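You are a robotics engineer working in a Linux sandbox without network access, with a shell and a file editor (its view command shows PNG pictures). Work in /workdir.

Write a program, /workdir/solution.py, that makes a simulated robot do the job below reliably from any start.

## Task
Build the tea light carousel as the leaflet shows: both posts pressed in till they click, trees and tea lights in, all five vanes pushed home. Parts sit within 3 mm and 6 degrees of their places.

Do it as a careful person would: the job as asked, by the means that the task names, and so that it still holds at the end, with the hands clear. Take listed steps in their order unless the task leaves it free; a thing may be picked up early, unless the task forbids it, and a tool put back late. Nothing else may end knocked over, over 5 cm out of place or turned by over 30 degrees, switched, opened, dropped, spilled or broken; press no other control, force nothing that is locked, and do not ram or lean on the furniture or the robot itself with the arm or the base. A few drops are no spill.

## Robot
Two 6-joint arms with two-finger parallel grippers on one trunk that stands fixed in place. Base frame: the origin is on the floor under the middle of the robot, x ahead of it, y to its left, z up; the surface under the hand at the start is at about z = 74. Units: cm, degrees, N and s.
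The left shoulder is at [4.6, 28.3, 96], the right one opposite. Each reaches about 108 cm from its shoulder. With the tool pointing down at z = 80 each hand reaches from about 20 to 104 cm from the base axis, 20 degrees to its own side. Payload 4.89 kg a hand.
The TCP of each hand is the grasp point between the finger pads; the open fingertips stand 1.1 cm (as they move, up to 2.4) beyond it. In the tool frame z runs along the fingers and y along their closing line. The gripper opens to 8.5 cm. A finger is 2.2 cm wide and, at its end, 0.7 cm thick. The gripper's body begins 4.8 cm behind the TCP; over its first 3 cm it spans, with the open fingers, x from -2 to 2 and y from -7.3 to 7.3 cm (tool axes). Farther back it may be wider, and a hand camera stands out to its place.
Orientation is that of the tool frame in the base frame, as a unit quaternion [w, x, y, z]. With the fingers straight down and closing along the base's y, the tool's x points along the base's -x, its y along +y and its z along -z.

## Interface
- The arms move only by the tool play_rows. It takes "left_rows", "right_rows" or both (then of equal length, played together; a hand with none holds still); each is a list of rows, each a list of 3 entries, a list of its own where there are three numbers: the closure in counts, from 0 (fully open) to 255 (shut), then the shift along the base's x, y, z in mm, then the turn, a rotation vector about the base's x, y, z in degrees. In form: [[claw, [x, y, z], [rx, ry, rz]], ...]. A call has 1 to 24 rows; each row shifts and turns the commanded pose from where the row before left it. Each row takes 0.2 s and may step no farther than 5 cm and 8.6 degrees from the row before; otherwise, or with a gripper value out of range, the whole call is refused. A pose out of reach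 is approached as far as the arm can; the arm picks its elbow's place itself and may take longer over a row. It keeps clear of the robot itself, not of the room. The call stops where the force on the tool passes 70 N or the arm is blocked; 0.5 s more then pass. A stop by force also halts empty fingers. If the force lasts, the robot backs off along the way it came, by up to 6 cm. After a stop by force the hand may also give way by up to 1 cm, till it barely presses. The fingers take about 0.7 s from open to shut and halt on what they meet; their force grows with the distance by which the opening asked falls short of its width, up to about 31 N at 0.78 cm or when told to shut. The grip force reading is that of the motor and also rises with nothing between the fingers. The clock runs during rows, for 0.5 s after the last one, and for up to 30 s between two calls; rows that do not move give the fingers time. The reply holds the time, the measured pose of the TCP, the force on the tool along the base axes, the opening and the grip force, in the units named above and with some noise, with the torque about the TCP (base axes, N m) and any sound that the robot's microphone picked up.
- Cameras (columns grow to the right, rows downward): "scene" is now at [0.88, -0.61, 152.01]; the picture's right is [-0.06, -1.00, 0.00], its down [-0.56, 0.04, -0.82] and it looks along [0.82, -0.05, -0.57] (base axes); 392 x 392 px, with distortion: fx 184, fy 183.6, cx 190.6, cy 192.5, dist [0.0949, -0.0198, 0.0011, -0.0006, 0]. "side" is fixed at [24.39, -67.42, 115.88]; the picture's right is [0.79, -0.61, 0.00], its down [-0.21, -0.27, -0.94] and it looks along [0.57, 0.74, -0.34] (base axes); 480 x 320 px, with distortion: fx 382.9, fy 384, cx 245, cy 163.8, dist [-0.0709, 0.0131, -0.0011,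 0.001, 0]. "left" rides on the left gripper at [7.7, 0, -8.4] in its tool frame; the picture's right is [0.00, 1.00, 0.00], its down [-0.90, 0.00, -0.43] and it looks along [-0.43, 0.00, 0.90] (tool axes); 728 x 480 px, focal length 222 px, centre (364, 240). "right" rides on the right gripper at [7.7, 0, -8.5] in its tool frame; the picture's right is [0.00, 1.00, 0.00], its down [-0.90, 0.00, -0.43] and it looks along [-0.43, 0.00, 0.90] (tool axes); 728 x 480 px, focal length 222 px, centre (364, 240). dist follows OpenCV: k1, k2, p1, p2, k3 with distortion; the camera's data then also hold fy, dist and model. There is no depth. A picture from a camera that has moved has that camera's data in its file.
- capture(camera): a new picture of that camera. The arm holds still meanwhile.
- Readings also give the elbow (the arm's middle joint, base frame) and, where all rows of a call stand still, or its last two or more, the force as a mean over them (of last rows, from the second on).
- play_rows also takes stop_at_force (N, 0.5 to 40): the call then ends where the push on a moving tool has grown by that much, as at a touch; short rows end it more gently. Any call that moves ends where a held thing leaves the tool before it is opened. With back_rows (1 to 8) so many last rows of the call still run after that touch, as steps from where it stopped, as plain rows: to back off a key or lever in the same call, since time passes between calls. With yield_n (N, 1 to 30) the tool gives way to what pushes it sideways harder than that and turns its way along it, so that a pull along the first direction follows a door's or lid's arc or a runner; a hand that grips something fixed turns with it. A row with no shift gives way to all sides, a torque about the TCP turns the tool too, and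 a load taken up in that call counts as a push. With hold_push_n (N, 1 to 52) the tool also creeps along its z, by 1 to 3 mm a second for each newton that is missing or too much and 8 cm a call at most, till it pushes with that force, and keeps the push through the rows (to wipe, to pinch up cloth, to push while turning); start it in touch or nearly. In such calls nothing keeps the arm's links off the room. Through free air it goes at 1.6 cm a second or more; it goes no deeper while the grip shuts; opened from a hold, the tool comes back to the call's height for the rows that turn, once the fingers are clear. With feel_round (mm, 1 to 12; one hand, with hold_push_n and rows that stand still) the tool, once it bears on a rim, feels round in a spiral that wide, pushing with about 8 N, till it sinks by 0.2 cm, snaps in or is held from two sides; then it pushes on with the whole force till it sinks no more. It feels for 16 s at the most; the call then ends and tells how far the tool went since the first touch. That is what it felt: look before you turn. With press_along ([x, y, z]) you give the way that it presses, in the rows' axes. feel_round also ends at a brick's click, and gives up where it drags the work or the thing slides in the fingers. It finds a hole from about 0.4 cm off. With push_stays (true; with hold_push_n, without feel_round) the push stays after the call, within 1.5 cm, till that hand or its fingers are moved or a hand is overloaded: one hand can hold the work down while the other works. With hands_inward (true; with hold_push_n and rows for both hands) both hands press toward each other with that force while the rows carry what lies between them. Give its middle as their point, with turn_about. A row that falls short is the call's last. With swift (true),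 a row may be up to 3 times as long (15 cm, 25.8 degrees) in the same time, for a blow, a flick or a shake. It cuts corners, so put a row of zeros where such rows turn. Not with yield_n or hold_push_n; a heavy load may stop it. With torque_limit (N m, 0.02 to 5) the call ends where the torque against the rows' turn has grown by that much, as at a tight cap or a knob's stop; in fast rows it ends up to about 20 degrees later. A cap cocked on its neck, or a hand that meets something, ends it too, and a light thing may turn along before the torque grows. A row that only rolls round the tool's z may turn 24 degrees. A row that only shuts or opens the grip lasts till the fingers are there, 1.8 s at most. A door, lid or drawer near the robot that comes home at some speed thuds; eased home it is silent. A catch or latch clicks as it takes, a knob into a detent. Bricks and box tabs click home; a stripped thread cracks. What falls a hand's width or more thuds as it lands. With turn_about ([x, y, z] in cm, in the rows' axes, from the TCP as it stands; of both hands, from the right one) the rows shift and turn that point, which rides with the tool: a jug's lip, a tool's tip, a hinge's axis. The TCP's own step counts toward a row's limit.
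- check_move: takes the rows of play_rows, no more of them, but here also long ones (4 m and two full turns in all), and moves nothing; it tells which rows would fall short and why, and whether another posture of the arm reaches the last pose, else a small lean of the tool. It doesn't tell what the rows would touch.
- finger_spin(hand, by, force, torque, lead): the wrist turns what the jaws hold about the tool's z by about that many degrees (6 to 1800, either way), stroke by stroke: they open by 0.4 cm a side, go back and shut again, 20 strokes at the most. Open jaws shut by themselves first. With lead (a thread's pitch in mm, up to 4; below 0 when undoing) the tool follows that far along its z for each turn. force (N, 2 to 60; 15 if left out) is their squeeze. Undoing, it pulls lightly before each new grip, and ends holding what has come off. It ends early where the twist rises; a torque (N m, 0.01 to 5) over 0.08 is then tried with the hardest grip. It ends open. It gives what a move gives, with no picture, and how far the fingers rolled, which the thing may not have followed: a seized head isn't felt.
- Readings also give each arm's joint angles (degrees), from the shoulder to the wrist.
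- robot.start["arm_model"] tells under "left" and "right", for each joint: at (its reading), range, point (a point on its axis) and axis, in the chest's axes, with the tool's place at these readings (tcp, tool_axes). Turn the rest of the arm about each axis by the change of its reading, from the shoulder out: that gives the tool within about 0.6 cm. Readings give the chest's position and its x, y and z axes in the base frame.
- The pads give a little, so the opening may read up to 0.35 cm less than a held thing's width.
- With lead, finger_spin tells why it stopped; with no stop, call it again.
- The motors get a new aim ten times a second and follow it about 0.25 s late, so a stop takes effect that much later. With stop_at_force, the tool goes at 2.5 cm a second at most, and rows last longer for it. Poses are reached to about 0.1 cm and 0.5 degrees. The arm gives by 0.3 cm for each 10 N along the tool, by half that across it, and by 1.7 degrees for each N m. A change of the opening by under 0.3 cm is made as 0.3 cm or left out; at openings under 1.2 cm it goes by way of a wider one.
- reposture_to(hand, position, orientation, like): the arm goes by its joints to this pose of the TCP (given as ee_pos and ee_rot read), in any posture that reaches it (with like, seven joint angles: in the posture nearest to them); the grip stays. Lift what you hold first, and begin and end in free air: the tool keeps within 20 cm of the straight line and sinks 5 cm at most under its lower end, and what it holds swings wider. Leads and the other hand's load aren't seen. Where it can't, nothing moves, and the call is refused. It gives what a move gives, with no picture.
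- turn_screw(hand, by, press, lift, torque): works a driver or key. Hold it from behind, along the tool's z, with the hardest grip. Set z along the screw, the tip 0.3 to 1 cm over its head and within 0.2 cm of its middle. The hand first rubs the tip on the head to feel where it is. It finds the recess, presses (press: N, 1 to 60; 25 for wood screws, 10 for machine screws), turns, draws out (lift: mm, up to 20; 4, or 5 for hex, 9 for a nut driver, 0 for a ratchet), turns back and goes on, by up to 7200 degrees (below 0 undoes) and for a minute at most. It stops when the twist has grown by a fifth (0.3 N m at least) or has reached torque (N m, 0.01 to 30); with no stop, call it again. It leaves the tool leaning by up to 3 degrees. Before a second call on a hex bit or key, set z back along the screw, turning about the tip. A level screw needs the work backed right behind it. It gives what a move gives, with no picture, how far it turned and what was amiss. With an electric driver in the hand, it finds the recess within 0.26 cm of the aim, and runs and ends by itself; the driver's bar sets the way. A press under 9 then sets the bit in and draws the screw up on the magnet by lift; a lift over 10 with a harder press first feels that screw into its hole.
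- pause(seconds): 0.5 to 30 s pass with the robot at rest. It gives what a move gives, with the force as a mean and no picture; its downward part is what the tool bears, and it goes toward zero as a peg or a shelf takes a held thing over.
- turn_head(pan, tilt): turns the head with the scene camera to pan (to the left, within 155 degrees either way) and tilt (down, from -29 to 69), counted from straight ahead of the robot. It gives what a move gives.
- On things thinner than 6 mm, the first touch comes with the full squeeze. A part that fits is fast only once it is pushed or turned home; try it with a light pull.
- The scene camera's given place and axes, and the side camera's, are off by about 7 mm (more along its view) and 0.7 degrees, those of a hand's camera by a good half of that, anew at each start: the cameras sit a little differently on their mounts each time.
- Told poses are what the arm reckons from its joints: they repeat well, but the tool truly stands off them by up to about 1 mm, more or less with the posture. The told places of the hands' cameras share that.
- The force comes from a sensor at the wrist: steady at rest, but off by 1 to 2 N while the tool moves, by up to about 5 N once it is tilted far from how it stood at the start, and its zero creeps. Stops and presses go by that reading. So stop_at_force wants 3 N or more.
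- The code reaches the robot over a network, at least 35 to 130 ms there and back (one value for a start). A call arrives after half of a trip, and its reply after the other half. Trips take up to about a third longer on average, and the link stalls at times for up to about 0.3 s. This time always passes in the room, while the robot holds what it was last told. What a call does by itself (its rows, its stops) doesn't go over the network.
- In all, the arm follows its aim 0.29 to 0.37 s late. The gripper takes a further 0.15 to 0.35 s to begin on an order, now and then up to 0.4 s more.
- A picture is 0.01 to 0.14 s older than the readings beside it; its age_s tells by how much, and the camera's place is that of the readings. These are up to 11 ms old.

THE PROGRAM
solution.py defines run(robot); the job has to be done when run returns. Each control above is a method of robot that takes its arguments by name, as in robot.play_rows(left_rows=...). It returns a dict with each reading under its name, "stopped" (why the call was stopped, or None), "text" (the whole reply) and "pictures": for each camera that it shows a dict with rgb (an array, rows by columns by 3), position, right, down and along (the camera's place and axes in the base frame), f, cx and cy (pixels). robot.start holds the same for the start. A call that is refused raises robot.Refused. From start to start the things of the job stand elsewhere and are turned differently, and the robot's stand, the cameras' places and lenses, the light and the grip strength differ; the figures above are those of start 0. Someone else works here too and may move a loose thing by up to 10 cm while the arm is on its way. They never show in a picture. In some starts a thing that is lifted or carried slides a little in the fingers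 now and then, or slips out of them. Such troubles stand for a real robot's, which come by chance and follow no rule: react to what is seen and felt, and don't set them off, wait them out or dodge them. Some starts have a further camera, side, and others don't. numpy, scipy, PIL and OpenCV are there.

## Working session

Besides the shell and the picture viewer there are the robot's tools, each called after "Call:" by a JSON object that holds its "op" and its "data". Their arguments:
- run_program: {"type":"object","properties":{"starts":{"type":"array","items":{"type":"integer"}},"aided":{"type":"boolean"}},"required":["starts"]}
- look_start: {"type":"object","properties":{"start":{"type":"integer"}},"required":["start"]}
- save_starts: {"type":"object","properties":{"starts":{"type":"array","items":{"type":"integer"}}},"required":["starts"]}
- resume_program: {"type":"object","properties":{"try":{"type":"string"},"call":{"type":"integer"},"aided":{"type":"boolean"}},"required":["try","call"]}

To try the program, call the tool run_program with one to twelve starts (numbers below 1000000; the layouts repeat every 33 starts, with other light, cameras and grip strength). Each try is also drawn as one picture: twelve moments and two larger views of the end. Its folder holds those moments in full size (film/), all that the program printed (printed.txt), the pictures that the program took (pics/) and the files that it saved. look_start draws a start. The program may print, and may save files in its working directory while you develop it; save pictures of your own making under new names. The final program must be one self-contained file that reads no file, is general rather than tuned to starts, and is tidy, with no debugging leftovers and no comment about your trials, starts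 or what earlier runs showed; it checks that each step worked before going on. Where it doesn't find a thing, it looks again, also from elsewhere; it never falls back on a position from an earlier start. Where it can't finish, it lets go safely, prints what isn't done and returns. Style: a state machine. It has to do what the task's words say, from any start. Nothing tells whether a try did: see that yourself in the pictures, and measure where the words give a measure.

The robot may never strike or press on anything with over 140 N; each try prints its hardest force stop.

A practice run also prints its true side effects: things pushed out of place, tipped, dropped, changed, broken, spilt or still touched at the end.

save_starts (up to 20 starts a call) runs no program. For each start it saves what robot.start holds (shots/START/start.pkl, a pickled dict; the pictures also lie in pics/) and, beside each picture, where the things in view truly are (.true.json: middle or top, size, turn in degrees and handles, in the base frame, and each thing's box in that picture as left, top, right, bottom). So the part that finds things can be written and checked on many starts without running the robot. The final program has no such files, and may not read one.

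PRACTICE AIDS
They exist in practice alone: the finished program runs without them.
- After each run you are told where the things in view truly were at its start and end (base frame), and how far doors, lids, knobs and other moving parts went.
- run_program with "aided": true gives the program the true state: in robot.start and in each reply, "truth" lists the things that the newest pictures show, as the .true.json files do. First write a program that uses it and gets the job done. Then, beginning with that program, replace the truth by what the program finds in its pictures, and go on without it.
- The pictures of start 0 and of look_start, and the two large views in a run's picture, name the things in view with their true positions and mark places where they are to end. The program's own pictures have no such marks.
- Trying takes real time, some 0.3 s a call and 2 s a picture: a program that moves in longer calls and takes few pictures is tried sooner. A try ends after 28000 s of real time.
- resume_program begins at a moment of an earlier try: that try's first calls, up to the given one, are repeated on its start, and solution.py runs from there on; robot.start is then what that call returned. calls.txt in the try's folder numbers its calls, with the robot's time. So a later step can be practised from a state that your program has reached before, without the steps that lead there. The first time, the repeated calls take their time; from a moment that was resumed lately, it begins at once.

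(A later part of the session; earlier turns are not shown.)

```bash
cd /workdir/src; cat h_job.py | head -420
```

```text
# --------------------------------------------------------------------------- the job

MAX_SETBACKS = 8           # in a row, without a part going home
OVERVIEWS = ((55, 32, 106), (62, 20, 112), (50, 42, 112))
SURVEY_SPOTS = ((-18, 38), (-2, 33), (-2, 17), (-18, 20), (-18, 3), (-2, 2))
SURVEY_SHIFTS = ((0, 0, 30), (5, 6, 27), (-5, -4, 27))
SEARCH_ORDER = ("turntable", "bridge", "hub", "vane", "tree", "light", "post", "spindle")
PLAY = {"base": ((0.4, 0.4, 0.1), 0.03, 3.0), "turntable": (0.1, 0.5, 10.0),
        "spindle": (0.02, 0.3, 0.1), "hub": ((0.35, 0.35, 0.1), 3.0, 10.0)}
NUDGES = 0.1 * np.array([(0, 0), (1, 0), (-1, 0), (0, 1), (0, -1), (2, 0), (-2, 0), (0, 2), (0, -2)])
LEAD_IN = 0.25             # the gap from which a part is felt into its seat
SLOT_BEARING = -58.0       # where the next slot is turned to
VANE_BEARING = -90.0       # where the leaflet shows a vane


class State(Enum):
    FIND_BOARD = auto()    # take a first look over the table
    SURVEY = auto()        # take pictures of the whole board
    IDENTIFY = auto()      # find the base and the loose parts in them
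    CALIBRATE = auto()     # find out how the cameras sit on the hands
    CHOOSE = auto()        # settle on the next part, its seat, the arm and the grasp
    AIM = auto()           # measure where the seat is
    FIND = auto()          # measure where the part is
    PICK = auto()          # grip the part and lift it
    CARRY = auto()         # take it to just before its seat
    ALIGN = auto()         # line it up by a picture of both
    INSERT = auto()        # feel it into the seat
    PRESS = auto()         # press a post in till it clicks
    SWING = auto()         # turn the hub by the held vane
    RELEASE = auto()       # let go and draw back
    PRESS_ON_TOP = auto()  # press a post that the grip could not
    CHECK = auto()         # see whether the part sits in its place
    INSPECT = auto()       # see whether all parts still do
    RECOVER = auto()       # get clear after a setback
    FINISH = auto()        # let go, get the hands out of the way and report
    DONE = auto()


class Job:
    """The state machine; each state is the method of its name, which gives the next state."""

    def __init__(self, robot):
        self.robot, self.room = robot, Room()
        self.arms = [Arm(robot, hand, self.room) for hand in HANDS]
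        self.seats = leaflet()
        self.base = self.seats[0]
        self.part = self.seat = self.plan = self.spin = self.aimed = None
        self.views = []
        self.calibrated = False
        self.setbacks = self.misses = 0

    def run(self, state=State.FIND_BOARD):
        while state is not State.DONE:
            state = self.step(state)

    def step(self, state):
        try:
            return getattr(self, state.name.lower())()
        except (Setback, self.robot.Refused) as setback:
            print(f"{state.name}: {setback}")
            self.setbacks += 1
            if isinstance(setback, Dropped):
                self.arm.held = None
            if self.setbacks > MAX_SETBACKS + 2:
                return State.DONE if state is State.FINISH else State.FINISH
            return State.RECOVER

    # ----------------------------------------------------------------------- helpers

    def use(self, arm):
        """Makes arm the working one, with the other out of its way."""
        if arm is not self.arm:
            self.arm.park()
            self.arm = arm

    def loose(self, kind=None):
        built = self.base.load()
        return [part for part in self.room.parts if part not in built and kind in (None, part.kind)]

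    def forget(self, part):
        self.room.parts = self.room.others(part)

    def refit(self, seat, parts, views, prior, spins=(0,), sigmas=WIDE):
        """Fits some parts as one with a seat's part, whose load moves along; tells whether they were seen."""
        pose = seat.part.pose
        shape = Group([Thing(part.kind, inverse(pose) @ part.pose) for part in parts])
        pose, support = best_fit(shape, [pose @ yawed(angle) for angle in spins], views, prior, sigmas, self.room.others(*parts))
        if support > RECOGNISED:
            seat.move(pose)
        return support > RECOGNISED

    def locate(self, seat, views):
        """Measures where a part that bears others is; tells whether it was seen."""
        spins = range(-36, 36, 12) if seat.kind == "hub" else (0,)
        seen = self.refit(seat, seat.body(), views, leeway(*PLAY[seat.kind]), spins)
        if seen and seat.kind == "hub" and len(seat.body()) > 1:
            self.refit(seat, [seat.part], views, leeway(0.1, 0.3), sigmas=FINE)
        return seen

    def locate_bearer(self, seat, views):
        """Measures the base and what bears a seat, unless that is the spindle, hidden under the hub."""
        seen = self.locate(self.base, views)
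        if seat.bearer is self.base or (seat.kind == "hub" and seat.part):
            return seen
        return self.locate(seat.bearer, views)

    def look_at(self, part, pose):
        slant = 55.0 if part.kind in ("post", "spindle", "hub") else 38.0
        return self.arm.look(carry(pose, [part.centre]), 12.5 + 0.9 * np.linalg.norm(part.half), skip=[part], slant=slant)

    def weigh_up_grip(self, view):
        """Measures how the held part sits between the pads."""
        arm = self.arm
        shape = Group([Thing(self.part.kind, arm.in_hand)])
        prior = leeway((0.08, 0.02, 0.08), (0.3, 1.0), 0.3, view.tool)
        pose, support = fit(shape, view.tool, [view], prior, WIDE[2:], self.room.others(self.part))
        if support > 0.3:
            arm.in_hand = inverse(view.tool) @ pose @ arm.in_hand
        self.part.pose = view.tool @ arm.in_hand

    def tool_at(self, gap):
        """The tool's pose that puts the held part that far before its seat."""
        return self.seat.drawn(gap) @ self.spin @ inverse(self.arm.in_hand)

    def let_go(self):
        """Opens the fingers a little and draws them back."""
        arm = self.arm
        arm.held = None
        arm.relax()
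        arm.grip(max(arm.width, HOLDS[self.part.kind].width) + SLACK)
        arm.slide(backed(arm.aim, APPROACH))

    def sits_home(self, seat, views):
        """Looks for a seat's part near its place. Gives whether it is there, and its pose unless it was not seen."""
        part = seat.part
        pose, support = settle(part.kind, part.pose, views, self.room.others(part))
        distance, angle = seat.misfit(pose)
        return support > RECOGNISED and distance < 0.28 and angle < 7.0, pose if support > RECOGNISED else None

    # ----------------------------------------------------------------------- finding things

    def find_board(self):
        self.views = []
        for arm in self.arms:
            arm.park()
        for arm in self.arms:
            self.use(arm)
            place = np.array(OVERVIEWS[self.setbacks % len(OVERVIEWS)]) * [1, arm.side, 1]
            self.views += arm.picture_from([frame(tool_turn(0, 10), place)])
            arm.eye.balance([view for view in self.views if view.eye is arm.eye])
        if not self.room.find_board(self.views):
            raise Setback("the board was not found")
        return State.SURVEY

    def survey(self):
        self.views = []
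        dx, dy, height = SURVEY_SHIFTS[self.setbacks % len(SURVEY_SHIFTS)]
        for arm in sorted(self.arms, key=lambda arm: arm is not self.arm):
            self.use(arm)
            arm.set_fingers(FULL_WIDTH)
            R, views = tool_turn(-10 * arm.side, 15), []
            for x, y in SURVEY_SPOTS:
                pose = frame(R, carry(self.room.board.pose, (x + dx, (y + dy) * arm.side, height)) - R @ MOUNT[:3, 3])
                views += arm.picture_from([shifted(pose, (-back, 0, up)) for back in (0, 4, 9, 15) for up in (0, 4, 8)])
            arm.eye.balance(views)
            self.views += views
        return State.IDENTIFY

    def identify(self):
        room, views = self.room, self.views
        votes = room.votes_round_board(views, 19.0, 46.0)
        if not self.calibrated:
            room.parts, self.base.part = [], None
            room.map_clutter(views)
            self.base.part = next(iter(room.identify("base", 1, votes, views)), None)
            if not self.base.part:
                raise Setback("the base was not found")
            for kind in ("tree", "post"):
                room.identify(kind, 2, votes, views)
            return State.CALIBRATE
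        self.follow_base(votes)
        for part in self.loose():
            near = sorted(views, key=lambda view: np.linalg.norm(view.pose[:3, 3] - part.middle))[:4]
            self.forget(part)
            part.pose, support = settle(part.kind, part.pose, near, room.parts)
            if support > CERTAIN and room.could_hold(part):
                room.parts.append(part)
        missing = []
        for kind in SEARCH_ORDER:
            count = sum(seat.kind == kind and not seat.part for seat in self.seats) - len(self.loose(kind))
            if count and len(room.identify(kind, count, votes, views)) < count:
                missing.append(kind)
        if missing and self.setbacks < 2:
            raise Setback("not found: " + ", ".join(missing))
        return State.CHOOSE

    def follow_base(self, votes):
        """Makes sure where the base is, also if it has been moved."""
        before = self.base.part.pose
        near = sorted(self.views, key=lambda view: np.linalg.norm(view.pose[:3, 3] - before[:3, 3]))[:4]
        if self.locate(self.base, near):
            return
        for _, pose in zip(range(5), votes.search("base")):
            turned = wrap(heading(pose[:3, 0]) - heading(before[:3, 0]), 180)
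            self.base.move(frame(turn([0, 0, turned]) @ before[:3, :3], (*pose[:2, 3], before[2, 3])))
            if self.locate(self.base, near):
                return
        self.base.move(before)
        raise Setback("the base was not found")

    def calibrate(self):
        base, heights = self.base.part, []
        for arm in sorted(self.arms, key=lambda arm: arm is not self.arm):
            self.use(arm)
            views = arm.look(carry(base.pose, [UP / 2]), 18.0, count=5, skip=[base], slant=30.0, rolling=True)
            arm.eye.mount = MOUNT.copy()
            if len(views) < 4 or calibrate(arm.eye, [base], views) < RECOGNISED:
                arm.eye.mount = MOUNT.copy()
                raise Setback("the base did not show as it should")
            heights.append(base.pose[2, 3])
        self.room.table = np.mean(heights) - BASE_RISE - MAT_RISE
        self.room.find_board(self.views)
        self.room.map_clutter(self.views)
        self.room.parts = [base]
        self.calibrated = self.base.home = True
        return State.IDENTIFY

    # ----------------------------------------------------------------------- planning

    def choose(self):
        seats = [seat for seat in self.seats if not seat.home]
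        if not seats:
            return State.INSPECT
        seats = [seat for seat in seats if seat.kind == seats[0].kind]
        if seats[0].kind == "vane":
            seats = [min(seats, key=lambda seat: abs(wrap(seat.bearing - VANE_BEARING)))]
        self.plan = self.plan_for(seats)
        if not self.plan and seats[0].kind == "vane":
            self.plan = self.plan_to_turn(seats[0])
        if not self.plan:
            raise Setback(f"there is no way to fit a {seats[0].kind}")
        self.use(self.plan.arm)
        self.part, self.seat, self.misses = self.plan.part, self.plan.seat, 0
        return State.AIM if self.seat.bearer else State.FIND

    def plan_for(self, seats):
        """Pairs the loose parts with some like seats and gives a plan for the hardest pair that has one."""
        if seats[0].part:
            return cheapest(Plan(arm, seats[0].part, seats[0]) for arm in self.arms)
        parts = self.loose(seats[0].kind)
        if not parts:
            raise Setback(f"no {seats[0].kind} was found")
        plans = [[cheapest(Plan(arm, part, seat) for arm in self.arms) for seat in seats] for part in parts]
        costs = np.array([[plan.cost if plan else 1e3 for plan in row] for row in plans])
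        for i, j in sorted(zip(*linear_sum_assignment(costs)), key=lambda pair: -costs[pair]):
            plan = plans[i][j] or self.plan_a_detour(parts[i], seats)
            if plan:
                return plan
        return None

    def plan_a_detour(self, part, seats):
        """A plan that puts a part down where it can be gripped in a way that suits one of the seats."""
        if all(np.isinf(delivery_strain(arm, part, HOLDS[part.kind].poses, seat)).all() for arm in self.arms for seat in seats):
            return None
        pose = part.pose
        for place in resting_places(self.room, part):
            first = cheapest(Plan(arm, part, place) for arm in self.arms)
            if first:
                part.pose = place.goal
                second = cheapest(Plan(arm, part, seat) for arm in self.arms for seat in seats)
                part.pose = pose
                if second:
                    return first
        return None

    def plan_to_turn(self, wanted):
        """A plan to grip the fitted vane that can bring the wanted slot farthest toward the arm."""
        sense = np.sign(wrap(SLOT_BEARING - wanted.bearing))
        fitted = sorted((seat for seat in wanted.bearer.borne if seat.part), key=lambda seat: sense * wrap(seat.bearing - VANE_BEARING))
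        return next(filter(None, (cheapest([Plan(self.arms[1], seat.part, seat)]) for seat in fitted)), None)

    # ----------------------------------------------------------------------- fitting one part

    def aim(self):
        seat = self.seat
        spots = [seat.drawn(seat.depth)[:3, 3]]
        if seat.kind == "bridge":
            spots = carry(seat.drawn(seat.depth), [(-POST_SPAN, 0, 0), (POST_SPAN, 0, 0)])
        views = self.arm.look(np.array(spots), 17.0, skip=seat.bearer.body(), slant=55.0 if seat.kind in ("hub", "vane") else 38.0)
        if not self.locate_bearer(seat, views):
            raise Setback(f"the {seat.bearer.kind} is not where it was")
        self.views, self.aimed = [], seat.bearer.part.pose
        return State.PICK if seat.part else State.FIND

    def find(self):
        part = self.part
        self.views = self.look_at(part, part.pose)
        pose, support = settle(part.kind, part.pose, self.views, self.room.others(part))
        if support < RECOGNISED:
            self.forget(part)
            raise Setback(f"the {part.kind} is not where it was")
        part.pose = pose
        return State.PICK

    def pick(self):
        arm, part, seat, hold = self.arm, self.part, self.seat, HOLDS[self.part.kind]
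        plan = cheapest([Plan(arm, part, seat)])
        if not plan:
            self.setbacks += 1
            return State.CHOOSE if self.setbacks < MAX_SETBACKS else State.FINISH
        part.pose = plan.pose
        arm.set_fingers(hold.width + SLACK)
        if not arm.travel(backed(part.pose @ plan.grasp, APPROACH)):
            raise Setback(f"there is no clear way to the {part.kind}")
        view, others = arm.picture(), self.room.others(part)
        pose, support = fit(part.shape, part.pose, [view], leeway(0.1, 1.0), FINE, others)
        if support < 0.35:
            if not seat.part:
                self.forget(part)
            raise Setback(f"the {part.kind} is no longer there")
        part.pose = fit(part.shape, part.pose, self.views + [view], leeway(0.1, 1.0), FINE, others)[0]
        grasp = part.pose @ plan.grasp
        if not arm.feel(grasp, 0.4, 6.0) and apart(arm.pose, grasp)[0] > 0.3:
            arm.slide(backed(grasp, APPROACH))
            raise Setback(f"the fingers met something on their way to the {part.kind}")
        arm.grip(0)
        if abs(arm.width - hold.width + 0.05) > 0.4:
            self.let_go()
            raise Setback(f"the fingers did not close on the {part.kind} as they should")
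        arm.held = part
        arm.in_hand = shifted(inverse(plan.grasp), carry(inverse(arm.pose), grasp[:3, 3]) * [1, 0, 1])
        if seat.part:
            self.spin = np.eye(4)
            return State.SWING
        near_seat = seat.bearer and np.linalg.norm(part.middle - carry(seat.goal, part.centre)) < 2.5
        way = (seat.depth + HOVER) * seat.way_out if near_seat else 2.5 * UP
        arm.slide(shifted(arm.aim, way), 0.5)
        self.weigh_up_grip(arm.picture())
        return State.CARRY

    def carry(self):
        arm, seat = self.arm, self.seat
        spins = HOLDS[seat.kind].spins
        spins = spins[::len(spins) // seat.symmetry]
        grasps = spins @ inverse(arm.in_hand)
        rolls = arm.kinematics.solve(seat.goal @ grasps)[0][:, 5] - arm.kinematics.solve(arm.aim)[0][5]
        costs = delivery_strain(arm, self.part, grasps, seat, give=0.25) + np.abs(rolls) / 200
        for index in np.argsort(costs)[:min(4, np.isfinite(costs).sum())]:
            self.spin = spins[index]
            if arm.travel(self.tool_at(seat.depth + HOVER + 1.5)):
                return State.ALIGN
        raise Setback(f"there is no clear way for the {seat.kind}")

    def align(self):
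        arm, seat = self.arm, self.seat
        arm.slide(self.tool_at(seat.depth + HOVER), 0.5)
        view = arm.picture()
        self.weigh_up_grip(view)
        if seat.bearer and seat.kind != "hub":
            shift = 0.1 if self.misses else 0.03
            seat.bearer.move(self.aimed)
            self.refit(seat.bearer, seat.bearer.body(), [view], leeway((shift, shift, 0.008), 0.15, 0.5), sigmas=WIDE[2:])
        return State.INSERT

    def insert(self):
        arm, seat = self.arm, self.seat
        closing = self.tool_at(0)[:3, 1]
        nudge = NUDGES[self.misses] @ [np.cross(closing, seat.way_out), closing]
        hover, lead_in = (shifted(self.tool_at(seat.depth + gap), nudge) for gap in (HOVER, LEAD_IN))
        arm.arrive(line(arm.aim, hover, 0.5) + line(hover, lead_in, 0.4))
        arm.clicked = False
        if seat.kind == "vane":
            arm.probe(shifted(self.tool_at(-1.0), nudge), 0.15, 1.2)
        else:
            arm.feel(shifted(self.tool_at(-0.6), nudge), 0.15, 4.0)
        self.part.pose = arm.pose @ arm.in_hand
        short = seat.way_out @ (arm.pose - self.tool_at(0))[:3, 3]
        if not seat.bearer or short < 0.27 + kept_off(seat.kind, inverse(arm.in_hand)):
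            return {"post": State.PRESS, "vane": State.SWING}.get(seat.bearer and seat.kind, State.RELEASE)
        arm.slide(shifted(arm.aim, (seat.depth + HOVER - short) * seat.way_out), 0.4)
        self.misses += 1
        if self.misses == len(NUDGES):
            raise Setback(f"the {seat.kind} does not go in")
        return State.ALIGN

    def press(self):
        arm = self.arm
        for pose in line(arm.aim, shifted(arm.aim, -1.8 * self.seat.way_out), 0.2):
            if not arm.clicked:
                arm.play([pose], still=2)
        return State.RELEASE

    def swing(self):
        arm, seat, hub = self.arm, self.seat, self.seat.bearer
        seat.part, seat.home, self.part.pose = self.part, True, seat.goal
        centre = (self.base.part.pose @ hub.bearer.place @ hub.place)[:3, 3]
        hub.move(yawed(heading(hub.part.pose[:3, 0]), centre))
        turns = np.arange(-99, 100, 3)
        hubs = np.array([hub.part.pose @ yawed(angle) for angle in turns])
        tools = hubs @ seat.place @ inverse(arm.in_hand)
        steps = np.array([backed(tools, by) for by in (0, APPROACH)])
        blocked = turns[np.isinf(strain(arm, steps, HOLDS["vane"].width + SLACK, hub.load())) & (turns != 0)]
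        limits = blocked[blocked < 0].max(initial=-102) + 3, blocked[blocked > 0].min(initial=102) - 3
        wishes = [wrap(SLOT_BEARING - slot.bearing) for slot in hub.borne if not slot.home] or [wrap(VANE_BEARING - seat.bearing, 72)]
        angle = np.clip(min(wishes, key=lambda wish: abs(wish - np.clip(wish, *limits))), *limits)
        poses = line(arm.aim, self.tool_at(0), 0.2, 1.5)
        for pose in line(hub.part.pose, hub.part.pose @ yawed(angle), 1.0, 3.0):
            hub.move(pose)
            poses.append(self.tool_at(0))
        arm.play(poses, still=2)
        arm.probe(self.tool_at(-0.9), 0.15, 1.2)
        arm.play([shifted(arm.pose, 0.15 * seat.way_out)])
        return State.RELEASE

    def release(self):
        self.let_go()
```

```bash
cd /workdir/src; sed -n 420,520p h_job.py; cat z_debug.py
```

```text
        self.let_go()
        if not self.seat.bearer:
            self.setbacks += 1
            return State.CHOOSE if self.setbacks < MAX_SETBACKS else State.FINISH
        return State.CHECK

    def check(self):
        seat, part = self.seat, self.part
        seat.part, seat.home = part, False
        if seat.kind != "vane":
            part.pose = seat.goal @ self.spin
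        views = self.look_at(part, part.pose)
        self.locate_bearer(seat, views)
        seat.home, pose = self.sits_home(seat, views)
        if not seat.home:
            return self.set_free(seat, pose)
        part.pose = seat.goal if seat.tight else pose
        if seat.kind == "post" and not self.arm.clicked:
            return State.PRESS_ON_TOP
        self.setbacks = 0
        return State.CHOOSE

    def set_free(self, seat, pose):
        """Notes that a seat's part is not in its place, but at the given pose or else lost."""
        part = seat.part
        if pose is None:
            self.forget(part)
        else:
            part.pose = pose
        if pose is None or seat.kind != "vane" or seat.misfit(pose)[0] > TAB:
            seat.part = None
        raise Setback(f"the {seat.kind} is not in its place")

    def press_on_top(self):
        arm, post = self.arm, self.part
        top = carry(post.pose, POST_LENGTH * UP)
        turns = np.array([tool_turn(yaw, pitch) for pitch in (0, 10, 20) for yaw in range(-90, 91, 30)])
        tools = np.array([frame(R, top + 2 * UP - fingertip(0) * R[:, 2]) for R in turns])
        costs = strain(arm, tools[None], 0.0, [post]) + np.arange(len(tools)) / 10
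        arm.set_fingers(0)
        if np.isinf(costs.min()) or not arm.travel(tools[costs.argmin()]):
            raise Setback("the post's top cannot be reached")
        for push in (20.0, 30.0, 40.0):
            if not arm.clicked:
                arm.feel(shifted(tools[costs.argmin()], -5.5 * UP), 0.25, push)
        arm.slide(tools[costs.argmin()])
        if not arm.clicked:
            print("the post took a full push without a click")
        arm.clicked = True
        return State.CHECK

    # ----------------------------------------------------------------------- the end, and setbacks

    def inspect(self):
        return State.FINISH

    def recover(self):
        arm = self.arm
        if not self.calibrated:
            return State.FIND_BOARD if self.setbacks < MAX_SETBACKS else State.FINISH
        if arm.held and self.seat.part is arm.held:
            return State.RELEASE
        if arm.held:
            spins = HOLDS[self.part.kind].spins
            for self.seat in resting_places(self.room, self.part):
                if np.isfinite(delivery_strain(arm, self.part, spins @ inverse(arm.in_hand), self.seat)).any():
                    self.misses = 0
                    return State.CARRY
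            return State.FINISH
        if arm.claw == 255:
            self.part.pose = arm.pose @ arm.in_hand if arm.in_hand is not None else self.part.pose
            at_seat = self.seat.bearer and self.seat.misfit(self.part.pose)[0] < self.seat.depth + HOVER + 0.5
            self.let_go()
            if at_seat:
                return State.CHECK
            self.forget(self.part)
        return State.SURVEY if self.setbacks < MAX_SETBACKS else State.FINISH

    def finish(self):
        undone = [seat.kind for seat in self.seats[1:] if not seat.home]
        print("not fitted: " + ", ".join(undone) if undone else "the carousel is built")
        if self.arm.held:
            self.arm.feel(shifted(self.arm.aim, -25 * UP), 0.3, 4.0)
            self.let_go()
        self.arm.park()
        return State.DONE


def run(robot):
    Job(robot).run()


# ---- development wrapper
import pickle, time, os, traceback
np.set_printoptions(suppress=True, linewidth=200, precision=2)
RESUME = None
STOP = 2
LOG = open('log.txt', 'w'); DBG = dict(n=0, truth=[], views=[], fits=[], t0=time.time(), sim=0)
def note(*a): print(*a, file=LOG, flush=True)
class Spy:
    def __init__(s, r): s.r = r; s.Refused = r.Refused; s.start = r.start
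    def play_rows(s, **k):
        o = s.r.play_rows(**k); DBG['n'] += 1; DBG['sim'] = o['time']; h = 'left' if 'left_rows' in k else 'right'
        ex = [l for l in o['text'].split('\n') if not l.startswith(('time', 'left', 'right', 'chest', 'head'))]
        if o['stopped'] or ex or DBG.get('v'): note('    #%d' % DBG['n'], h[0], len(k[h + '_rows']), o[h + '_ee_pos'], o.get(h + '_mean force', o[h + '_force']), 'w', o[h + '_width'], (o['stopped'] or '')[:60], ' | '.join(ex)[:100] if not o['stopped'] else '')
        return o
    def capture(s, **k):
        o = s.r.capture(**k); DBG['n'] += 1; DBG['truth'] = o.get('truth') or []; return o
_pic = Arm.picture
def _picture(s):
    v = _pic(s); v.n = DBG['n']; v.hand = s.hand; cv2.imwrite('v%03d.png' % v.n, v.rgb[:, :, ::-1].astype(np.uint8)); return v
Arm.picture = _picture
_play = Arm.play
def _p(s, poses, still=0, touch=None):
    poses = list(poses); q0 = s.kinematics.solve(s.aim)[0]; r = _play(s, poses, still, touch)
    if poses and r and not touch and DBG['state'] not in ('PRESS',):
        d, a = apart(poses[-1], s.pose)
        if d > 0.3 or a > 1.5:
            q, m = s.kinematics.solve(np.array(poses)); note('    #%d OFF %.2f %.1f' % (DBG['n'], d, a), len(poses), 'from', q0.round(), 'want', poses[-1][:3, 3], q[-1].round(), 'm%.1f' % m.min(), 'got', s.pose[:3, 3], s.kinematics.solve(s.pose)[0].round(), s.reading[s.hand + '_joint angles'], [l for l in s.reading['text'].split('\n') if 'allow' in l or 'short' in l])
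    return r
Arm.play = _p
def true_of(kind, p):
    c = [t for t in DBG['truth'] if kind in t['name'].split()[-1]]
    if not c: return ''
    t = min(c, key=lambda t: np.linalg.norm(p - t['centre'])); return 'true %s t%s y%s' % (np.array(t['centre']), t.get('tilt'), t.get('yaw'))
def plain(sh): return [(m.kind, m.pose.copy()) for m in sh.members] if isinstance(sh, Group) else [(next(k for k in SHAPES if SHAPES[k] is sh), np.eye(4))]
_fit = fit; _settle = settle; _best = best_fit; depth = [0]
def rec(tag, sh, guess, views, others, res, prior=None):
    if depth[0] or not views: return
    m = plain(sh); th = Thing(m[0][0], res[0] @ m[0][1]); g = Thing(m[0][0], guess @ m[0][1])
    DBG['fits'].append(dict(tag=tag, state=DBG['state'], members=m, guess=guess, prior=prior, pose=res[0], support=res[1], others=[(o.kind, o.pose.copy()) for o in others], views=[(v.n, v.hand, v.tool, v.eye.mount.copy(), v.width, v.f, v.centre, v.eye.cast) for v in views], truth=DBG['truth']))
    note('   f%d %s %s%s v%s s%.2f %s t%.1f y%.0f d%s r%.1f' % (len(DBG['fits']) - 1, tag, th.kind, '+%d' % (len(m) - 1) if len(m) > 1 else '', [v.n for v in views], res[1], th.middle, th.tilt, heading(th.pose[:3, 0]), th.middle - g.middle, apart(th.pose, g.pose)[1]), true_of(th.kind, th.middle))
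def nested(f, *a):
    depth[0] += 1
    try: return f(*a)
    finally: depth[0] -= 1
def fit(sh, guess, views, prior, sigmas=FINE, others=()):
    r = nested(_fit, sh, guess, views, prior, sigmas, others); rec('fit', sh, guess, views, others, r, prior); return r
def best_fit(sh, guesses, views, prior, sigmas, others):
    r = nested(_best, sh, guesses, views, prior, sigmas, others); rec('best', sh, min(guesses, key=lambda g: apart(g, r[0])[1]), views, others, r, prior); return r
def settle(kind, rough, views, others):
    r = nested(_settle, kind, rough, views, others)
    if DBG['state'] != 'IDENTIFY' or r[1] > 0.4: rec('settle', SHAPES[kind], rough, views, others, r)
    return r
def snapshot(j):
    P = j.room.parts; r = j.room
    return dict(room=(r.table, r.table_edge, r.board.pose, r.clutter_corner), parts=[(p.kind, p.pose.copy()) for p in P], seats=[(P.index(s.part) if s.part in P else None, s.home) for s in j.seats], arms=[(a.eye.mount, a.eye.cast, a.claw, a.aim) for a in j.arms], arm=j.arms.index(j.arm))
def restore(j, folder, call):
    D = pickle.load(open('/workdir/runs/%s/dbg.pkl' % folder, 'rb')); d = D['snaps'][call]; r = j.room
    r.table, r.table_edge, b, r.clutter_corner = d['room']; r.board = Thing('board', b); r.clutter = D['clutter'].astype(np.float32); r.parts = [Thing(k, frame(Rotation.from_matrix(T[:3, :3]).as_matrix(), T[:3, 3])) for k, T in d['parts']]
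    for s, (i, h) in zip(j.seats, d['seats']): s.part = None if i is None else r.parts[i]; s.home = h
    for a, x in zip(j.arms, d['arms']): a.eye.mount, a.eye.cast, a.claw, a.aim = x
    j.arm = j.arms[d['arm']]; j.calibrated = True; DBG['n'] = call
def run(robot):
    spy = Spy(robot); state = State.FIND_BOARD; snaps = {}
    resumed = robot.start.get('time', 9) > 1
    if resumed:
        spy.start = dict(pickle.load(open('/workdir/runs/%s/dbg.pkl' % RESUME[0], 'rb'))['start'], **robot.start); spy.start.update({k: v for k, v in robot.pause(seconds=0.5).items()})
    j = Job(spy)
    if resumed: restore(j, *RESUME); DBG['n'] += 1; state = State.CHOOSE
    try:
        while state is not State.DONE:
            DBG['state'] = state.name; DBG['v'] = state.name in ('INSERT', 'PRESS', 'SWING', 'PRESS_ON_TOP')
            if state is State.CHOOSE: snaps[DBG['n']] = snapshot(j)
            note('#%d %s sim%.0f real%.0f' % (DBG['n'], state.name, DBG['sim'], time.time() - DBG['t0']))
            n = j.setbacks; last = state; state = j.step(state)
            if j.setbacks > n: note('  !!! SETBACK in', last.name, j.setbacks)
            if last is State.CHOOSE and j.plan: note('   plan', j.arm.hand, j.part.kind, j.part.middle, '->', j.seat.goal[:3, 3], 'cost %.1f pitch %.0f' % (j.plan.cost, angle_between(j.plan.grasp[:3, 2], -UP)))
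            if last is State.ALIGN and state is State.INSERT: note('   target', j.tool_at(j.seat.depth)[:3, 3], 'way', j.seat.way_out)
            if last is State.INSERT and state is State.ALIGN: note('  !!! MISS', j.part.kind); print('miss', j.part.kind, end='; ')
            if j.setbacks > STOP or time.time() - DBG['t0'] > 3300: print('too long'); break
    except Exception:
        print(traceback.format_exc()[-700:]); note(traceback.format_exc())
    print('calls %d sim %.0f real %.0f' % (DBG['n'], DBG['sim'], time.time() - DBG['t0']))
    pickle.dump(dict(snaps=snaps, fits=DBG['fits'], clutter=j.room.clutter.astype(np.float16), start={k: v for k, v in spy.start.items() if k != 'pictures'}), open('dbg.pkl', 'wb'))
```

```bash
cd /workdir/src; cat a_head.py b_shapes.py
```

```text
from enum import Enum, auto
from functools import cached_property

import cv2
import numpy as np
from scipy import ndimage
from scipy.optimize import linear_sum_assignment
from scipy.spatial.transform import Rotation

UP = np.array([0.0, 0.0, 1.0])
HANDS = ("left", "right")


# --------------------------------------------------------------------------- geometry

def unit(v):
    v = np.asarray(v, float)
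    return v / np.maximum(np.linalg.norm(v, axis=-1, keepdims=True), 1e-12)


def turn(rotvec_deg):
    """Rotation matrix of a rotation vector in degrees."""
    return cv2.Rodrigues(np.radians(np.asarray(rotvec_deg, float)))[0]


def turn_of(R):
    """Rotation vector, in degrees, of a rotation matrix."""
    return np.degrees(Rotation.from_matrix(R).as_rotvec())


def frame(R=None, p=(0.0, 0.0, 0.0)):
    T = np.eye(4)
    if R is not None:
        T[:3, :3] = R
    T[:3, 3] = p
    return T


def inverse(T):
    return np.linalg.inv(T)


def carry(T, points):
    return np.asarray(points, float) @ T[:3, :3].T + T[:3, 3]


def shifted(T, by):
    T = T.copy()
    T[..., :3, 3] += by
    return T


def apart(A, B):
    """Distance and angle between two poses."""
    return np.linalg.norm(A[:3, 3] - B[:3, 3]), np.linalg.norm(turn_of(A[:3, :3] @ B[:3, :3].T))


def blend(A, B, share):
    R = turn(share * turn_of(B[:3, :3] @ A[:3, :3].T)) @ A[:3, :3]
    return frame(R, A[:3, 3] + share * (B[:3, 3] - A[:3, 3]))


def line(A, B, step, degrees=4.0):
    """Evenly spaced poses after A up to B."""
    distance, angle = apart(A, B)
    count = int(np.ceil(max(distance / step, angle / degrees, 1e-6)))
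    return [blend(A, B, (i + 1) / count) for i in range(count)]


def yawed(deg, p=(0.0, 0.0, 0.0)):
    return frame(turn([0, 0, deg]), p)


def angle_between(a, b):
    return float(np.degrees(np.arccos(np.clip(unit(a) @ unit(b), -1, 1))))


def heading(v):
    return float(np.degrees(np.arctan2(v[1], v[0])))


def wrap(deg, period=360.0):
    return (deg + period / 2) % period - period / 2


def swing(a, b):
    """The shortest rotation that takes direction a to direction b."""
    axis = np.cross(unit(a), unit(b))
    if np.linalg.norm(axis) < 1e-9:
        axis = np.cross(a, [0.3, 0.5, 0.8])
    return turn(unit(axis) * angle_between(a, b))


def tool_turn(yaw, pitch, roll=0.0):
    """Fingers down, leant forward by pitch toward yaw; at roll 0 the camera is underneath."""
    return turn([0, 0, yaw]) @ turn([0, -pitch, 0]) @ np.diag([-1.0, 1.0, -1.0]) @ turn([0, 0, roll])


# --------------------------------------------------------------------------- kinematics

class Kinematics:
    """Closed-form model of one arm in the posture family in which it starts.

    A posture is (swivel, shoulder, forearm, wrist pitch, wrist yaw, roll) in degrees.
    """

    def __init__(self, start, hand):
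        model = start["arm_model"][hand]
        chest = frame(np.array(start["chest axes"]).T, start["chest position"])
        real = [i for i, axis in enumerate(model["axis"]) if np.any(axis)]
        points = carry(chest, np.array(model["point"])[real])
        axes = unit(np.array(model["axis"])[real] @ chest[:3, :3].T)
        tcp = carry(chest, model["tcp"])
        across = unit(axes[1] * [1, 1, 0])
        flat = points - np.outer(points @ across, across)
        wrist = points[4] + axes[4] * ((points[5] - points[4]) @ axes[4])
        self.shoulder = np.array([points[0, 0], points[0, 1], points[1, 2]])
        self.upper = np.linalg.norm(flat[2] - flat[1])
        self.fore = np.linalg.norm(flat[3] - flat[2])
        self.link = np.linalg.norm(wrist - across * (wrist @ across) - flat[3])
        self.offset = (wrist - self.shoulder) @ across
        self.tool = np.linalg.norm(tcp - wrist)

    def solve(self, T):
        """Postures for tool poses T (..., 4, 4), and by how many cm each lies within reach."""
        z, x = T[..., :3, 2], T[..., :3, 0]
        wrist = T[..., :3, 3] - self.tool * z - self.shoulder
        rho = np.maximum(np.hypot(wrist[..., 0], wrist[..., 1]), 15.0)
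        swivel = np.arctan2(wrist[..., 1], wrist[..., 0]) - np.arcsin(self.offset / rho)
        out = np.stack([np.cos(swivel), np.sin(swivel), 0 * swivel], -1)
        across = np.cross(UP, out)
        link = unit(np.cross(z, across))
        end = wrist - self.link * link
        r, h = np.sum(end * out, -1), end[..., 2]
        span = np.hypot(r, h)
        a, b = self.upper, self.fore
        rise = np.arctan2(h, r)
        upper = rise + np.arccos(np.clip((a * a + span ** 2 - b * b) / (2 * a * span), -1, 1))
        fore = rise - np.arccos(np.clip((b * b + span ** 2 - a * a) / (2 * b * span), -1, 1))
        pitch = np.arctan2(link[..., 2], np.sum(link * out, -1))
        lean = np.arcsin(np.clip(np.sum(z * across, -1), -1, 1))
        roll = np.arctan2(np.sum(np.cross(-link, x) * z, -1), np.sum(-link * x, -1))
        q = np.degrees(np.stack([swivel, upper, fore, pitch, lean, roll], -1))
        bend, from_forearm = q[..., 3] - q[..., 2], q[..., 4] * np.sign(self.offset)
        limits = np.minimum.reduce([3 * (174.5 - np.abs(q[..., 5])), 54 + from_forearm, 72 - from_forearm, 155 - bend, bend + 55])
        return q, np.minimum.reduce([a + b - 0.1 - span, span - 32, limits / 4])

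    def place(self, q):
        """Tool poses and the points (elbow, forearm end, wrist elbow, wrist) of postures q (..., 6)."""
        swivel, upper, fore, pitch, lean, roll = np.moveaxis(np.radians(q), -1, 0)[..., None]
        out = np.concatenate([np.cos(swivel), np.sin(swivel), 0 * swivel], -1)
        across = np.cross(UP, out)
        elbow = self.shoulder + self.upper * (np.cos(upper) * out + np.sin(upper) * UP)
        end = elbow + self.fore * (np.cos(fore) * out + np.sin(fore) * UP)
        link = np.cos(pitch) * out + np.sin(pitch) * UP
        corner = end + self.offset * across
        wrist = corner + self.link * link
        z = np.cos(lean) * np.cross(across, link) + np.sin(lean) * across
        x = -np.cos(roll) * link - np.sin(roll) * np.cross(z, link)
        T = np.zeros(np.shape(q)[:-1] + (4, 4))
        T[..., :3, :] = np.stack([x, np.cross(z, x), z, wrist + self.tool * z], -1)
        T[..., 3, 3] = 1
        return T, np.stack([elbow, end, corner, wrist], -2)


# --------------------------------------------------------------------------- shapes

OUTLINE, CREASE, HOLE, PAINT = range(4)
WOOD, WHITE, RED, GREEN, YELLOW, BROWN, BLUE, DULL, UNSEEN = range(9)


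class Shape:
    """A rigid thing: edges that a camera can find, solids that hide them, and blocks to keep clear of.

    Each edge sample holds its point, tangent, the normals of its two faces, the way out of the
    material, and its kind.
    """

    def __init__(self, spacing=0.18):
        self.spacing = spacing
        self.edges = np.zeros((0, 16))
        self.cones = []
        self.lathes = []
        self.prisms = []
        self.blocks = np.zeros((0, 7))
        self.reach = 0.0

    def add(self, points, tangents, normal_a, normal_b, outward, kind):
        columns = np.broadcast_arrays(points, unit(tangents), normal_a, normal_b, unit(outward))
        self.edges = np.vstack([self.edges, np.hstack(columns + (np.full((len(points), 1), kind),))])
        self.reach = max(self.reach, 2 * np.linalg.norm(points, axis=1).max())

    def ring(self, centre, radius, normal_a, normal_b, kind):
        """A level circle; the normals are given as (radial, up)."""
        phi = np.linspace(0, 2 * np.pi, max(24, int(2 * np.pi * radius / self.spacing)), endpoint=False)
        out = np.stack([np.cos(phi), np.sin(phi), 0 * phi], 1)
        a, b = (n[0] * out + n[1] * UP for n in (normal_a, normal_b))
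        self.add(np.asarray(centre) + radius * out, np.cross(UP, out), a, b, -out if kind == HOLE else a + b, kind)
        return self

    def hole(self, centre, radius, facing=1):
        return self.ring(centre, radius, (0, facing), (0, facing), HOLE)

    def line(self, a, b, normal_a, normal_b, outward, kind):
        a, b = np.asarray(a, float), np.asarray(b, float)
        count = max(1, int(round(np.linalg.norm(b - a) / self.spacing)))
        self.add(a + np.outer((np.arange(count) + 0.5) / count, b - a), b - a, normal_a, normal_b, outward, kind)
        return self

    def lathe(self, profile, at=(0.0, 0.0), creases=(), plain=()):
        """A turned solid with the given (radius, height) profile, listed from the bottom up."""
        profile = np.array([(0, profile[0][1])] + list(profile) + [(0, profile[-1][1])], float)
        steps = np.diff(profile, axis=0)
        normals = unit(np.stack([steps[:, 1], -steps[:, 0]], 1))
        for i, (radius, z) in enumerate(profile[1:-1]):
            convex = steps[i, 0] * steps[i + 1, 1] - steps[i, 1] * steps[i + 1, 0] > 0
            if radius > 0.1 and i not in plain and (convex or i in creases):
                self.ring((*at, z), radius, normals[i], normals[i + 1], CREASE if i in creases else OUTLINE)
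        for a, b, normal in zip(profile[:-1], profile[1:], normals):
            if b[1] - a[1] > 0.15:
                count = max(1, int(round(np.linalg.norm(b - a) / self.spacing)))
                for s in (np.arange(count) + 0.5) / count:
                    self.cones.append((*at, *(a + s * (b - a)), *normal))
        self.lathes.append((np.array(at), profile[1:-1, 1] + 1e-6 * np.arange(len(profile) - 2), profile[1:-1, 0]))
        self.reach = max(self.reach, 2 * (np.linalg.norm(profile, axis=1).max() + np.linalg.norm(at)))
        return self

    def prism(self, corners, bottom, top, top_kind=OUTLINE):
        """An upright solid over a polygon that is listed counter-clockwise."""
        corners = np.array(corners, float)
        for a, b in zip(corners, np.roll(corners, -1, 0)):
            side = unit([b[1] - a[1], a[0] - b[0], 0])
            self.line((*a, top), (*b, top), side, UP, side + UP, top_kind)
            self.line((*a, bottom), (*b, bottom), side, -UP, side - UP, OUTLINE)
        self.prisms.append((corners, bottom, top))
        return self

    def block(self, bottom, top, radius=0.0, half=(0.0, 0.0), at=(0.0, 0.0)):
        """An upright box with rounded corners; with no half sizes, a cylinder."""
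        self.blocks = np.vstack([self.blocks, [*at, (bottom + top) / 2, *half, (top - bottom) / 2, radius]])
        return self

    def distance(self, points):
        """Signed distance of points from the blocks."""
        gap = np.abs(points[..., None, :] - self.blocks[:, :3]) - self.blocks[:, 3:6]
        side = np.hypot(np.maximum(gap[..., 0], 0), np.maximum(gap[..., 1], 0)) - self.blocks[:, 6]
        side += np.minimum(np.maximum(gap[..., 0], gap[..., 1]), 0)
        outside = np.hypot(np.maximum(side, 0), np.maximum(gap[..., 2], 0))
        return (outside + np.minimum(np.maximum(side, gap[..., 2]), 0)).min(-1)

    @cached_property
    def balls(self):
        """Balls (x, y, z, radius) that together stand for the blocks."""
        balls = []
        for x, y, z, hx, hy, hz, radius in self.blocks:
            r = min(max(radius, min(hx, hy)), hz, 1.0)
            spans = [np.linspace(-h, h, 1 + int(np.ceil(2 * h / 0.9))) for h in np.maximum([hx + radius - r, hy + radius - r, hz - r], 0)]
            if radius > r:
                phi = np.linspace(0, 2 * np.pi, int(6 * radius) + 4, endpoint=False)
                spots = [(k * (radius - r) * np.cos(a), k * (radius - r) * np.sin(a)) for a in phi for k in (1, 0.5)[:1 + (radius > 2.2)]]
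            else:
                spots = [(a, b) for a in spans[0] for b in spans[1]]
            balls += [(x + a, y + b, z + c, r) for a, b in spots for c in spans[2]]
        return np.array(balls)

    def contains(self, points, skin=0.03):
        x, y, z = np.moveaxis(points, -1, 0)
        inside = np.zeros(x.shape, bool)
        for at, heights, radii in self.lathes:
            level = (z > heights[0] + skin) & (z < heights[-1] - skin)
            inside[level] |= np.hypot(x[level] - at[0], y[level] - at[1]) < np.interp(z[level], heights, radii) - skin
        for corners, bottom, top in self.prisms:
            level = (z > bottom + skin) & (z < top - skin)
            u, v = x[level], y[level]
            odd = np.zeros(u.shape, bool)
            for a, b in zip(corners, np.roll(corners, -1, 0)):
                if a[1] != b[1]:
                    odd ^= ((a[1] > v) != (b[1] > v)) & (u < a[0] + (v - a[1]) * (b[0] - a[0]) / (b[1] - a[1]))
            inside[level] |= odd
        return inside

    def seen_from(self, eye):
        """Points, tangents, outward directions and kinds of the edges in sight of eye."""
        e = self.edges
        sight = unit(eye - e[:, :3])
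        a, b, kind = np.sum(e[:, 6:9] * sight, 1), np.sum(e[:, 9:12] * sight, 1), e[:, 15]
        contour = (a > 0) != (b > 0)
        keep = np.where(kind >= HOLE, a > np.where(kind == HOLE, 0.42, 0.25), contour | ((kind == CREASE) & (np.minimum(a, b) > 0)))
        found = [np.column_stack([e[:, :6], e[:, 12:15], np.where(contour & (kind == CREASE), OUTLINE, kind)])[keep]]
        if self.cones:
            x, y, radius, z, n_out, n_up = np.array(self.cones).T
            cosine = (radius - n_up * (eye[2] - z) / n_out) / np.maximum(np.hypot(eye[0] - x, eye[1] - y), 1e-6)
            for sign in (-1, 1):
                phi = np.arctan2(eye[1] - y, eye[0] - x) + sign * np.arccos(np.clip(cosine, -1, 1))
                c, s = np.cos(phi), np.sin(phi)
                found.append(np.column_stack([x + radius * c, y + radius * s, z, -n_up * c, -n_up * s, n_out,
                                              n_out * c, n_out * s, n_up, 0 * z + OUTLINE])[np.abs(cosine) < 0.95])
        found = np.vstack(found)
        steps = 0.12 * 1.12 ** np.arange(44)
        rays = found[:, None, :3] + steps[steps < self.reach, None] * unit(eye - found[:, :3])[:, None]
        found = found[~self.contains(rays).any(1)]
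        return found[:, :3], found[:, 3:6], found[:, 6:9], found[:, 9].astype(int)


# Sizes of the kit, in cm. A part's origin lies on its axis, at its lowest point unless noted.
MAT_HALF = np.array([16.0, 36.0])
BOARD_RIM = 1.0            # bare wood round the mat
MAT_RISE = 0.87            # the board's mat above the table
RACK_RISE = 1.35           # the brown racks above the mat
BASE_RISE = 2.0            # the base's top above the mat
POST_SPAN, CUP_SPAN, TREE_SPAN = 7.2, 6.9, 2.9
BEARING_TOP, CUP_RIM = 1.0, 0.4
PIN, DISC, BOSS = 0.9, 0.77, 2.27
TREE_PEG, POST_PEG, POST_SHOULDER, POST_LENGTH = 0.7, 1.2, 12.2, 13.4
BRIDGE_THICKNESS = 1.0
SPINDLE_LENGTH, SPINDLE_FOOT = 15.0, 1.81
HUB_RADIUS, HUB_HEIGHT, HUB_BORE = 2.6, 2.0, 1.3
SLOT_HEIGHT, SLOT_SLANT = 1.0, 30.0
TAB = 1.45


def base_shape():
    """Origin in the middle of the top face; x runs through the cups and y through the post holes."""
    shape = Shape(0.08).lathe([(0.89, 0), (0.89, BEARING_TOP)], creases=(1,)).hole((0, 0, BEARING_TOP), 0.3)
    shape.block(-BASE_RISE, 0, 9.3).block(0, BEARING_TOP, 0.9)
    for sign in (-1, 1):
        shape.spacing = 0.08
        shape.hole((0, sign * POST_SPAN, 0), 0.485)
        shape.spacing = 0.4
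        shape.lathe([(2.09, 0), (2.09, CUP_RIM)], at=(sign * CUP_SPAN, 0)).block(0, CUP_RIM, 2.1, at=(sign * CUP_SPAN, 0))
    return shape


def turntable_shape():
    """Origin in the middle of the disc's underside; x runs through the trees' holes."""
    shape = Shape(0.2).lathe([(0.25, -PIN), (0.25, 0), (4.19, 0), (4.19, DISC - 0.06), (4.13, DISC)], plain=(0,))
    shape.spacing = 0.1
    shape.lathe([(1.075, DISC), (1.075, BOSS)], creases=(0, 1)).hole((0, 0, BOSS), 0.5)
    shape.hole((TREE_SPAN, 0, DISC), 0.385).hole((-TREE_SPAN, 0, DISC), 0.385)
    return shape.block(-PIN, 0, 0.25).block(0, DISC, 4.2).block(DISC, BOSS, 1.08)


def tree_shape():
    shape = Shape(0.1).lathe([(0.35, 0), (0.35, TREE_PEG), (1.08, TREE_PEG), (1.08, 1.63), (0.82, 1.92), (0.95, 2.07),
                              (0.78, 3.0), (0.62, 3.25), (0.67, 3.4), (0.56, 3.95), (0.03, 5.19)])
    return shape.block(0, TREE_PEG, 0.35).block(TREE_PEG, 2.4, 1.08).block(2.4, 4.0, 0.85).block(4.0, 5.2, 0.5)


def light_shape():
    """The cup mirrors its surroundings, so only its rim and the wax are looked for."""
    shape = Shape(0.12).ring((0, 0, 1.5), 1.9, (0, 1), (0, 1), PAINT)
    return shape.block(0, 1.55, 1.9).block(1.55, 2.2, 0.1)


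def post_shape():
    shape = Shape(0.15).lathe([(0.35, 0), (0.45, 0.12), (0.45, POST_PEG), (0.87, POST_PEG), (0.87, 2.05), (0.6, 2.5),
                               (0.69, 2.8), (0.69, 11.2), (0.6, 11.4), (0.78, 11.9), (0.78, POST_SHOULDER),
                               (0.47, POST_SHOULDER), (0.47, 13.1), (0.3, POST_LENGTH)])
    return shape.block(0, POST_LENGTH, 0.47).block(POST_PEG, 2.4, 0.88).block(2.4, POST_SHOULDER, 0.76)


def bridge_shape():
    """x runs along the bar."""
    shape = Shape(0.2).prism([(-8.7, -1.3), (8.7, -1.3), (8.7, 1.3), (-8.7, 1.3)], 0, BRIDGE_THICKNESS)
    shape.spacing = 0.08
    for x, radius in ((-POST_SPAN, 0.5), (0, 0.58), (POST_SPAN, 0.5)):
        shape.hole((x, 0, BRIDGE_THICKNESS), radius)
    return shape.block(0, BRIDGE_THICKNESS, half=(8.7, 1.3))


def spindle_shape():
    top = SPINDLE_LENGTH
    return Shape(0.15).lathe([(0.38, 0), (0.48, 0.12), (0.48, top - 0.12), (0.38, top)]).block(0, top, 0.5)


END_FOR_END = frame(turn([180, 0, 0]), SPINDLE_LENGTH * UP)


def slot_frame(index):
    """A slot's mouth in the hub's frame: x points outward and z is the normal of the vane that it takes."""
    return yawed(72 * index) @ frame(turn([SLOT_SLANT, 0, 0]), (HUB_RADIUS, 0, SLOT_HEIGHT))


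def hub_shape():
    r, h = HUB_RADIUS, HUB_HEIGHT
    shape = Shape(0.16).lathe([(r - 0.09, 0), (r, 0.09), (r, h - 0.09), (r - 0.09, h)]).block(0, h, r)
    corners = np.array([(-0.62, -0.16), (0.62, -0.16), (0.62, 0.16), (-0.62, 0.16)])
    for index in range(5):
        slot = slot_frame(index)
        for a, b in zip(corners, np.roll(corners, -1, 0)):
            count = int(np.linalg.norm(b - a) / 0.07)
            flat = a + np.outer((np.arange(count) + 0.5) / count, b - a)
            points = carry(slot, np.column_stack([0 * flat[:, 0], flat]))
            points -= np.outer(r - np.sqrt(2 * r * r - np.sum(points[:, :2] ** 2, 1)), slot[:3, 0])
            normal = unit(points * [1, 1, 0])
            inward = slot[:3, :3] @ [0, a[1] - b[1], b[0] - a[0]]
            shape.add(points, np.gradient(points, axis=0), normal, normal, inward, HOLE)
    return shape


def vane_shape():
    """Origin in the middle of the tab's end; x runs along the blade."""
    half = [(0, 0.47), (0.2, 0.6), (TAB, 0.6), (TAB, 0.93), (TAB + 0.25, 1.18), (4.47, 1.8), (7.95, 1.79), (8.2, 1.59)]
    shape = Shape(0.12).prism([(x, -y) for x, y in half] + half[::-1], -0.15, 0.15)
    shape.line((6.6, -1.5, 0.15), (6.6, 1.5, 0.15), UP, UP, (1, 0, 0), PAINT)
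    shape.block(-0.15, 0.15, half=(0.75, 0.6), at=(0.75, 0)).block(-0.15, 0.15, half=(0.75, 1.4), at=(2.2, 0))
    return shape.block(-0.15, 0.15, half=(2.62, 1.8), at=(5.58, 0))


SHAPES = {"board": Shape().block(-MAT_RISE, 0, half=MAT_HALF + BOARD_RIM),
          "base": base_shape(), "turntable": turntable_shape(), "tree": tree_shape(), "light": light_shape(),
          "post": post_shape(), "bridge": bridge_shape(), "spindle": spindle_shape(), "hub": hub_shape(),
          "vane": vane_shape()}


# --------------------------------------------------------------------------- the gripper

PAD_HALF = 1.1


def fingertip(width):
    """How far the fingertips stand beyond the TCP."""
    return np.sqrt(5.75 ** 2 - (width / 2 - 0.57) ** 2) - 3.32


def gripper_bars(width):
    """One half of the gripper as bars: two (y, z) ends, half the width along x and half the thickness."""
    y, tip = width / 2, fingertip(width)
    knuckle = (5.4 + 0.1 * width, -6.1 - 0.3 * width)
    return [((y + 0.37, tip), (y + 0.37, tip - 3.8), PAD_HALF, 0.37),
            ((y + 0.55, tip - 1.0), (y + 1.15, tip - 4.6), 1.0, 0.45),
            ((y + 0.3, tip - 4.5), (y + 3.1, tip - 5.2), 1.0, 0.65),
            ((y + 0.9, tip - 3.9), (1.32, -7.75), 1.9, 0.65),
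            ((y + 2.4, tip - 4.5), knuckle, 1.4, 0.75),
            ((1.3, -5.1), (1.3, -9.0), 1.8, 1.3)]


def gripper_balls(width):
    """Balls (x, y, z, radius) in the tool frame that stand for the hand with its camera; the pads' corners come first."""
    balls = [(x, side * (width / 2 + y), fingertip(width), 0) for x in (-PAD_HALF, PAD_HALF) for y in (0, 0.72) for side in (-1, 1)]
    for a, b, half, thick in gripper_bars(width):
        a, b = np.array(a), np.array(b)
        a = a + unit(b - a) * min(thick, 0.6)
        for s in np.linspace(0, 1, 1 + int(np.linalg.norm(b - a) / (1.9 * thick))):
            y, z = a + s * (b - a)
            for x in np.linspace(-1, 1, 2 + (half > 2.2 * thick)) * (half - 0.8 * thick):
                balls += [(x, y, z, thick), (x, -y, z, thick)]
    balls += [(0, 0, z, 4.0) for z in (-11.0, -13.5, -16.0, -18.5)] + [(0, 0, -21.0, 4.3), (0, 0, -24.5, 5.2)]
    balls += [(0, y, -8.6, 2.0) for y in (-3.8, 3.8)] + [(5.4, 0, -11.0, 1.4), (-4.0, 0, -11.5, 1.2)]
    balls += [(8.25 + 0.9 * x, y, -9.55 + 0.43 * x, 1.55) for x in (-1.0, 1.0) for y in (-1.0, 1.0)]
    return np.array(balls)


def behind_gripper(eye, points, width, margin=0.12):
    """Which points the gripper hides from eye, all in the tool frame."""
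    hidden = np.zeros(len(points), bool)
    for a, b, half, thick in gripper_bars(width):
        for side in (-1, 1):
            a3, b3 = np.array([0, side * a[0], a[1]]), np.array([0, side * b[0], b[1]])
            along = unit(b3 - a3)
            axes = np.array([[1, 0, 0], np.cross(along, [1, 0, 0]), along])
            size = np.array([half, thick, np.linalg.norm(b3 - a3) / 2]) + margin
            start, way = axes @ (eye - (a3 + b3) / 2), (points - eye) @ axes.T + 1e-9
            enter, leave = (-np.sign(way) * size - start) / way, (np.sign(way) * size - start) / way
            hidden |= enter.max(1) < np.minimum(leave.min(1), 1)
    return hidden
```

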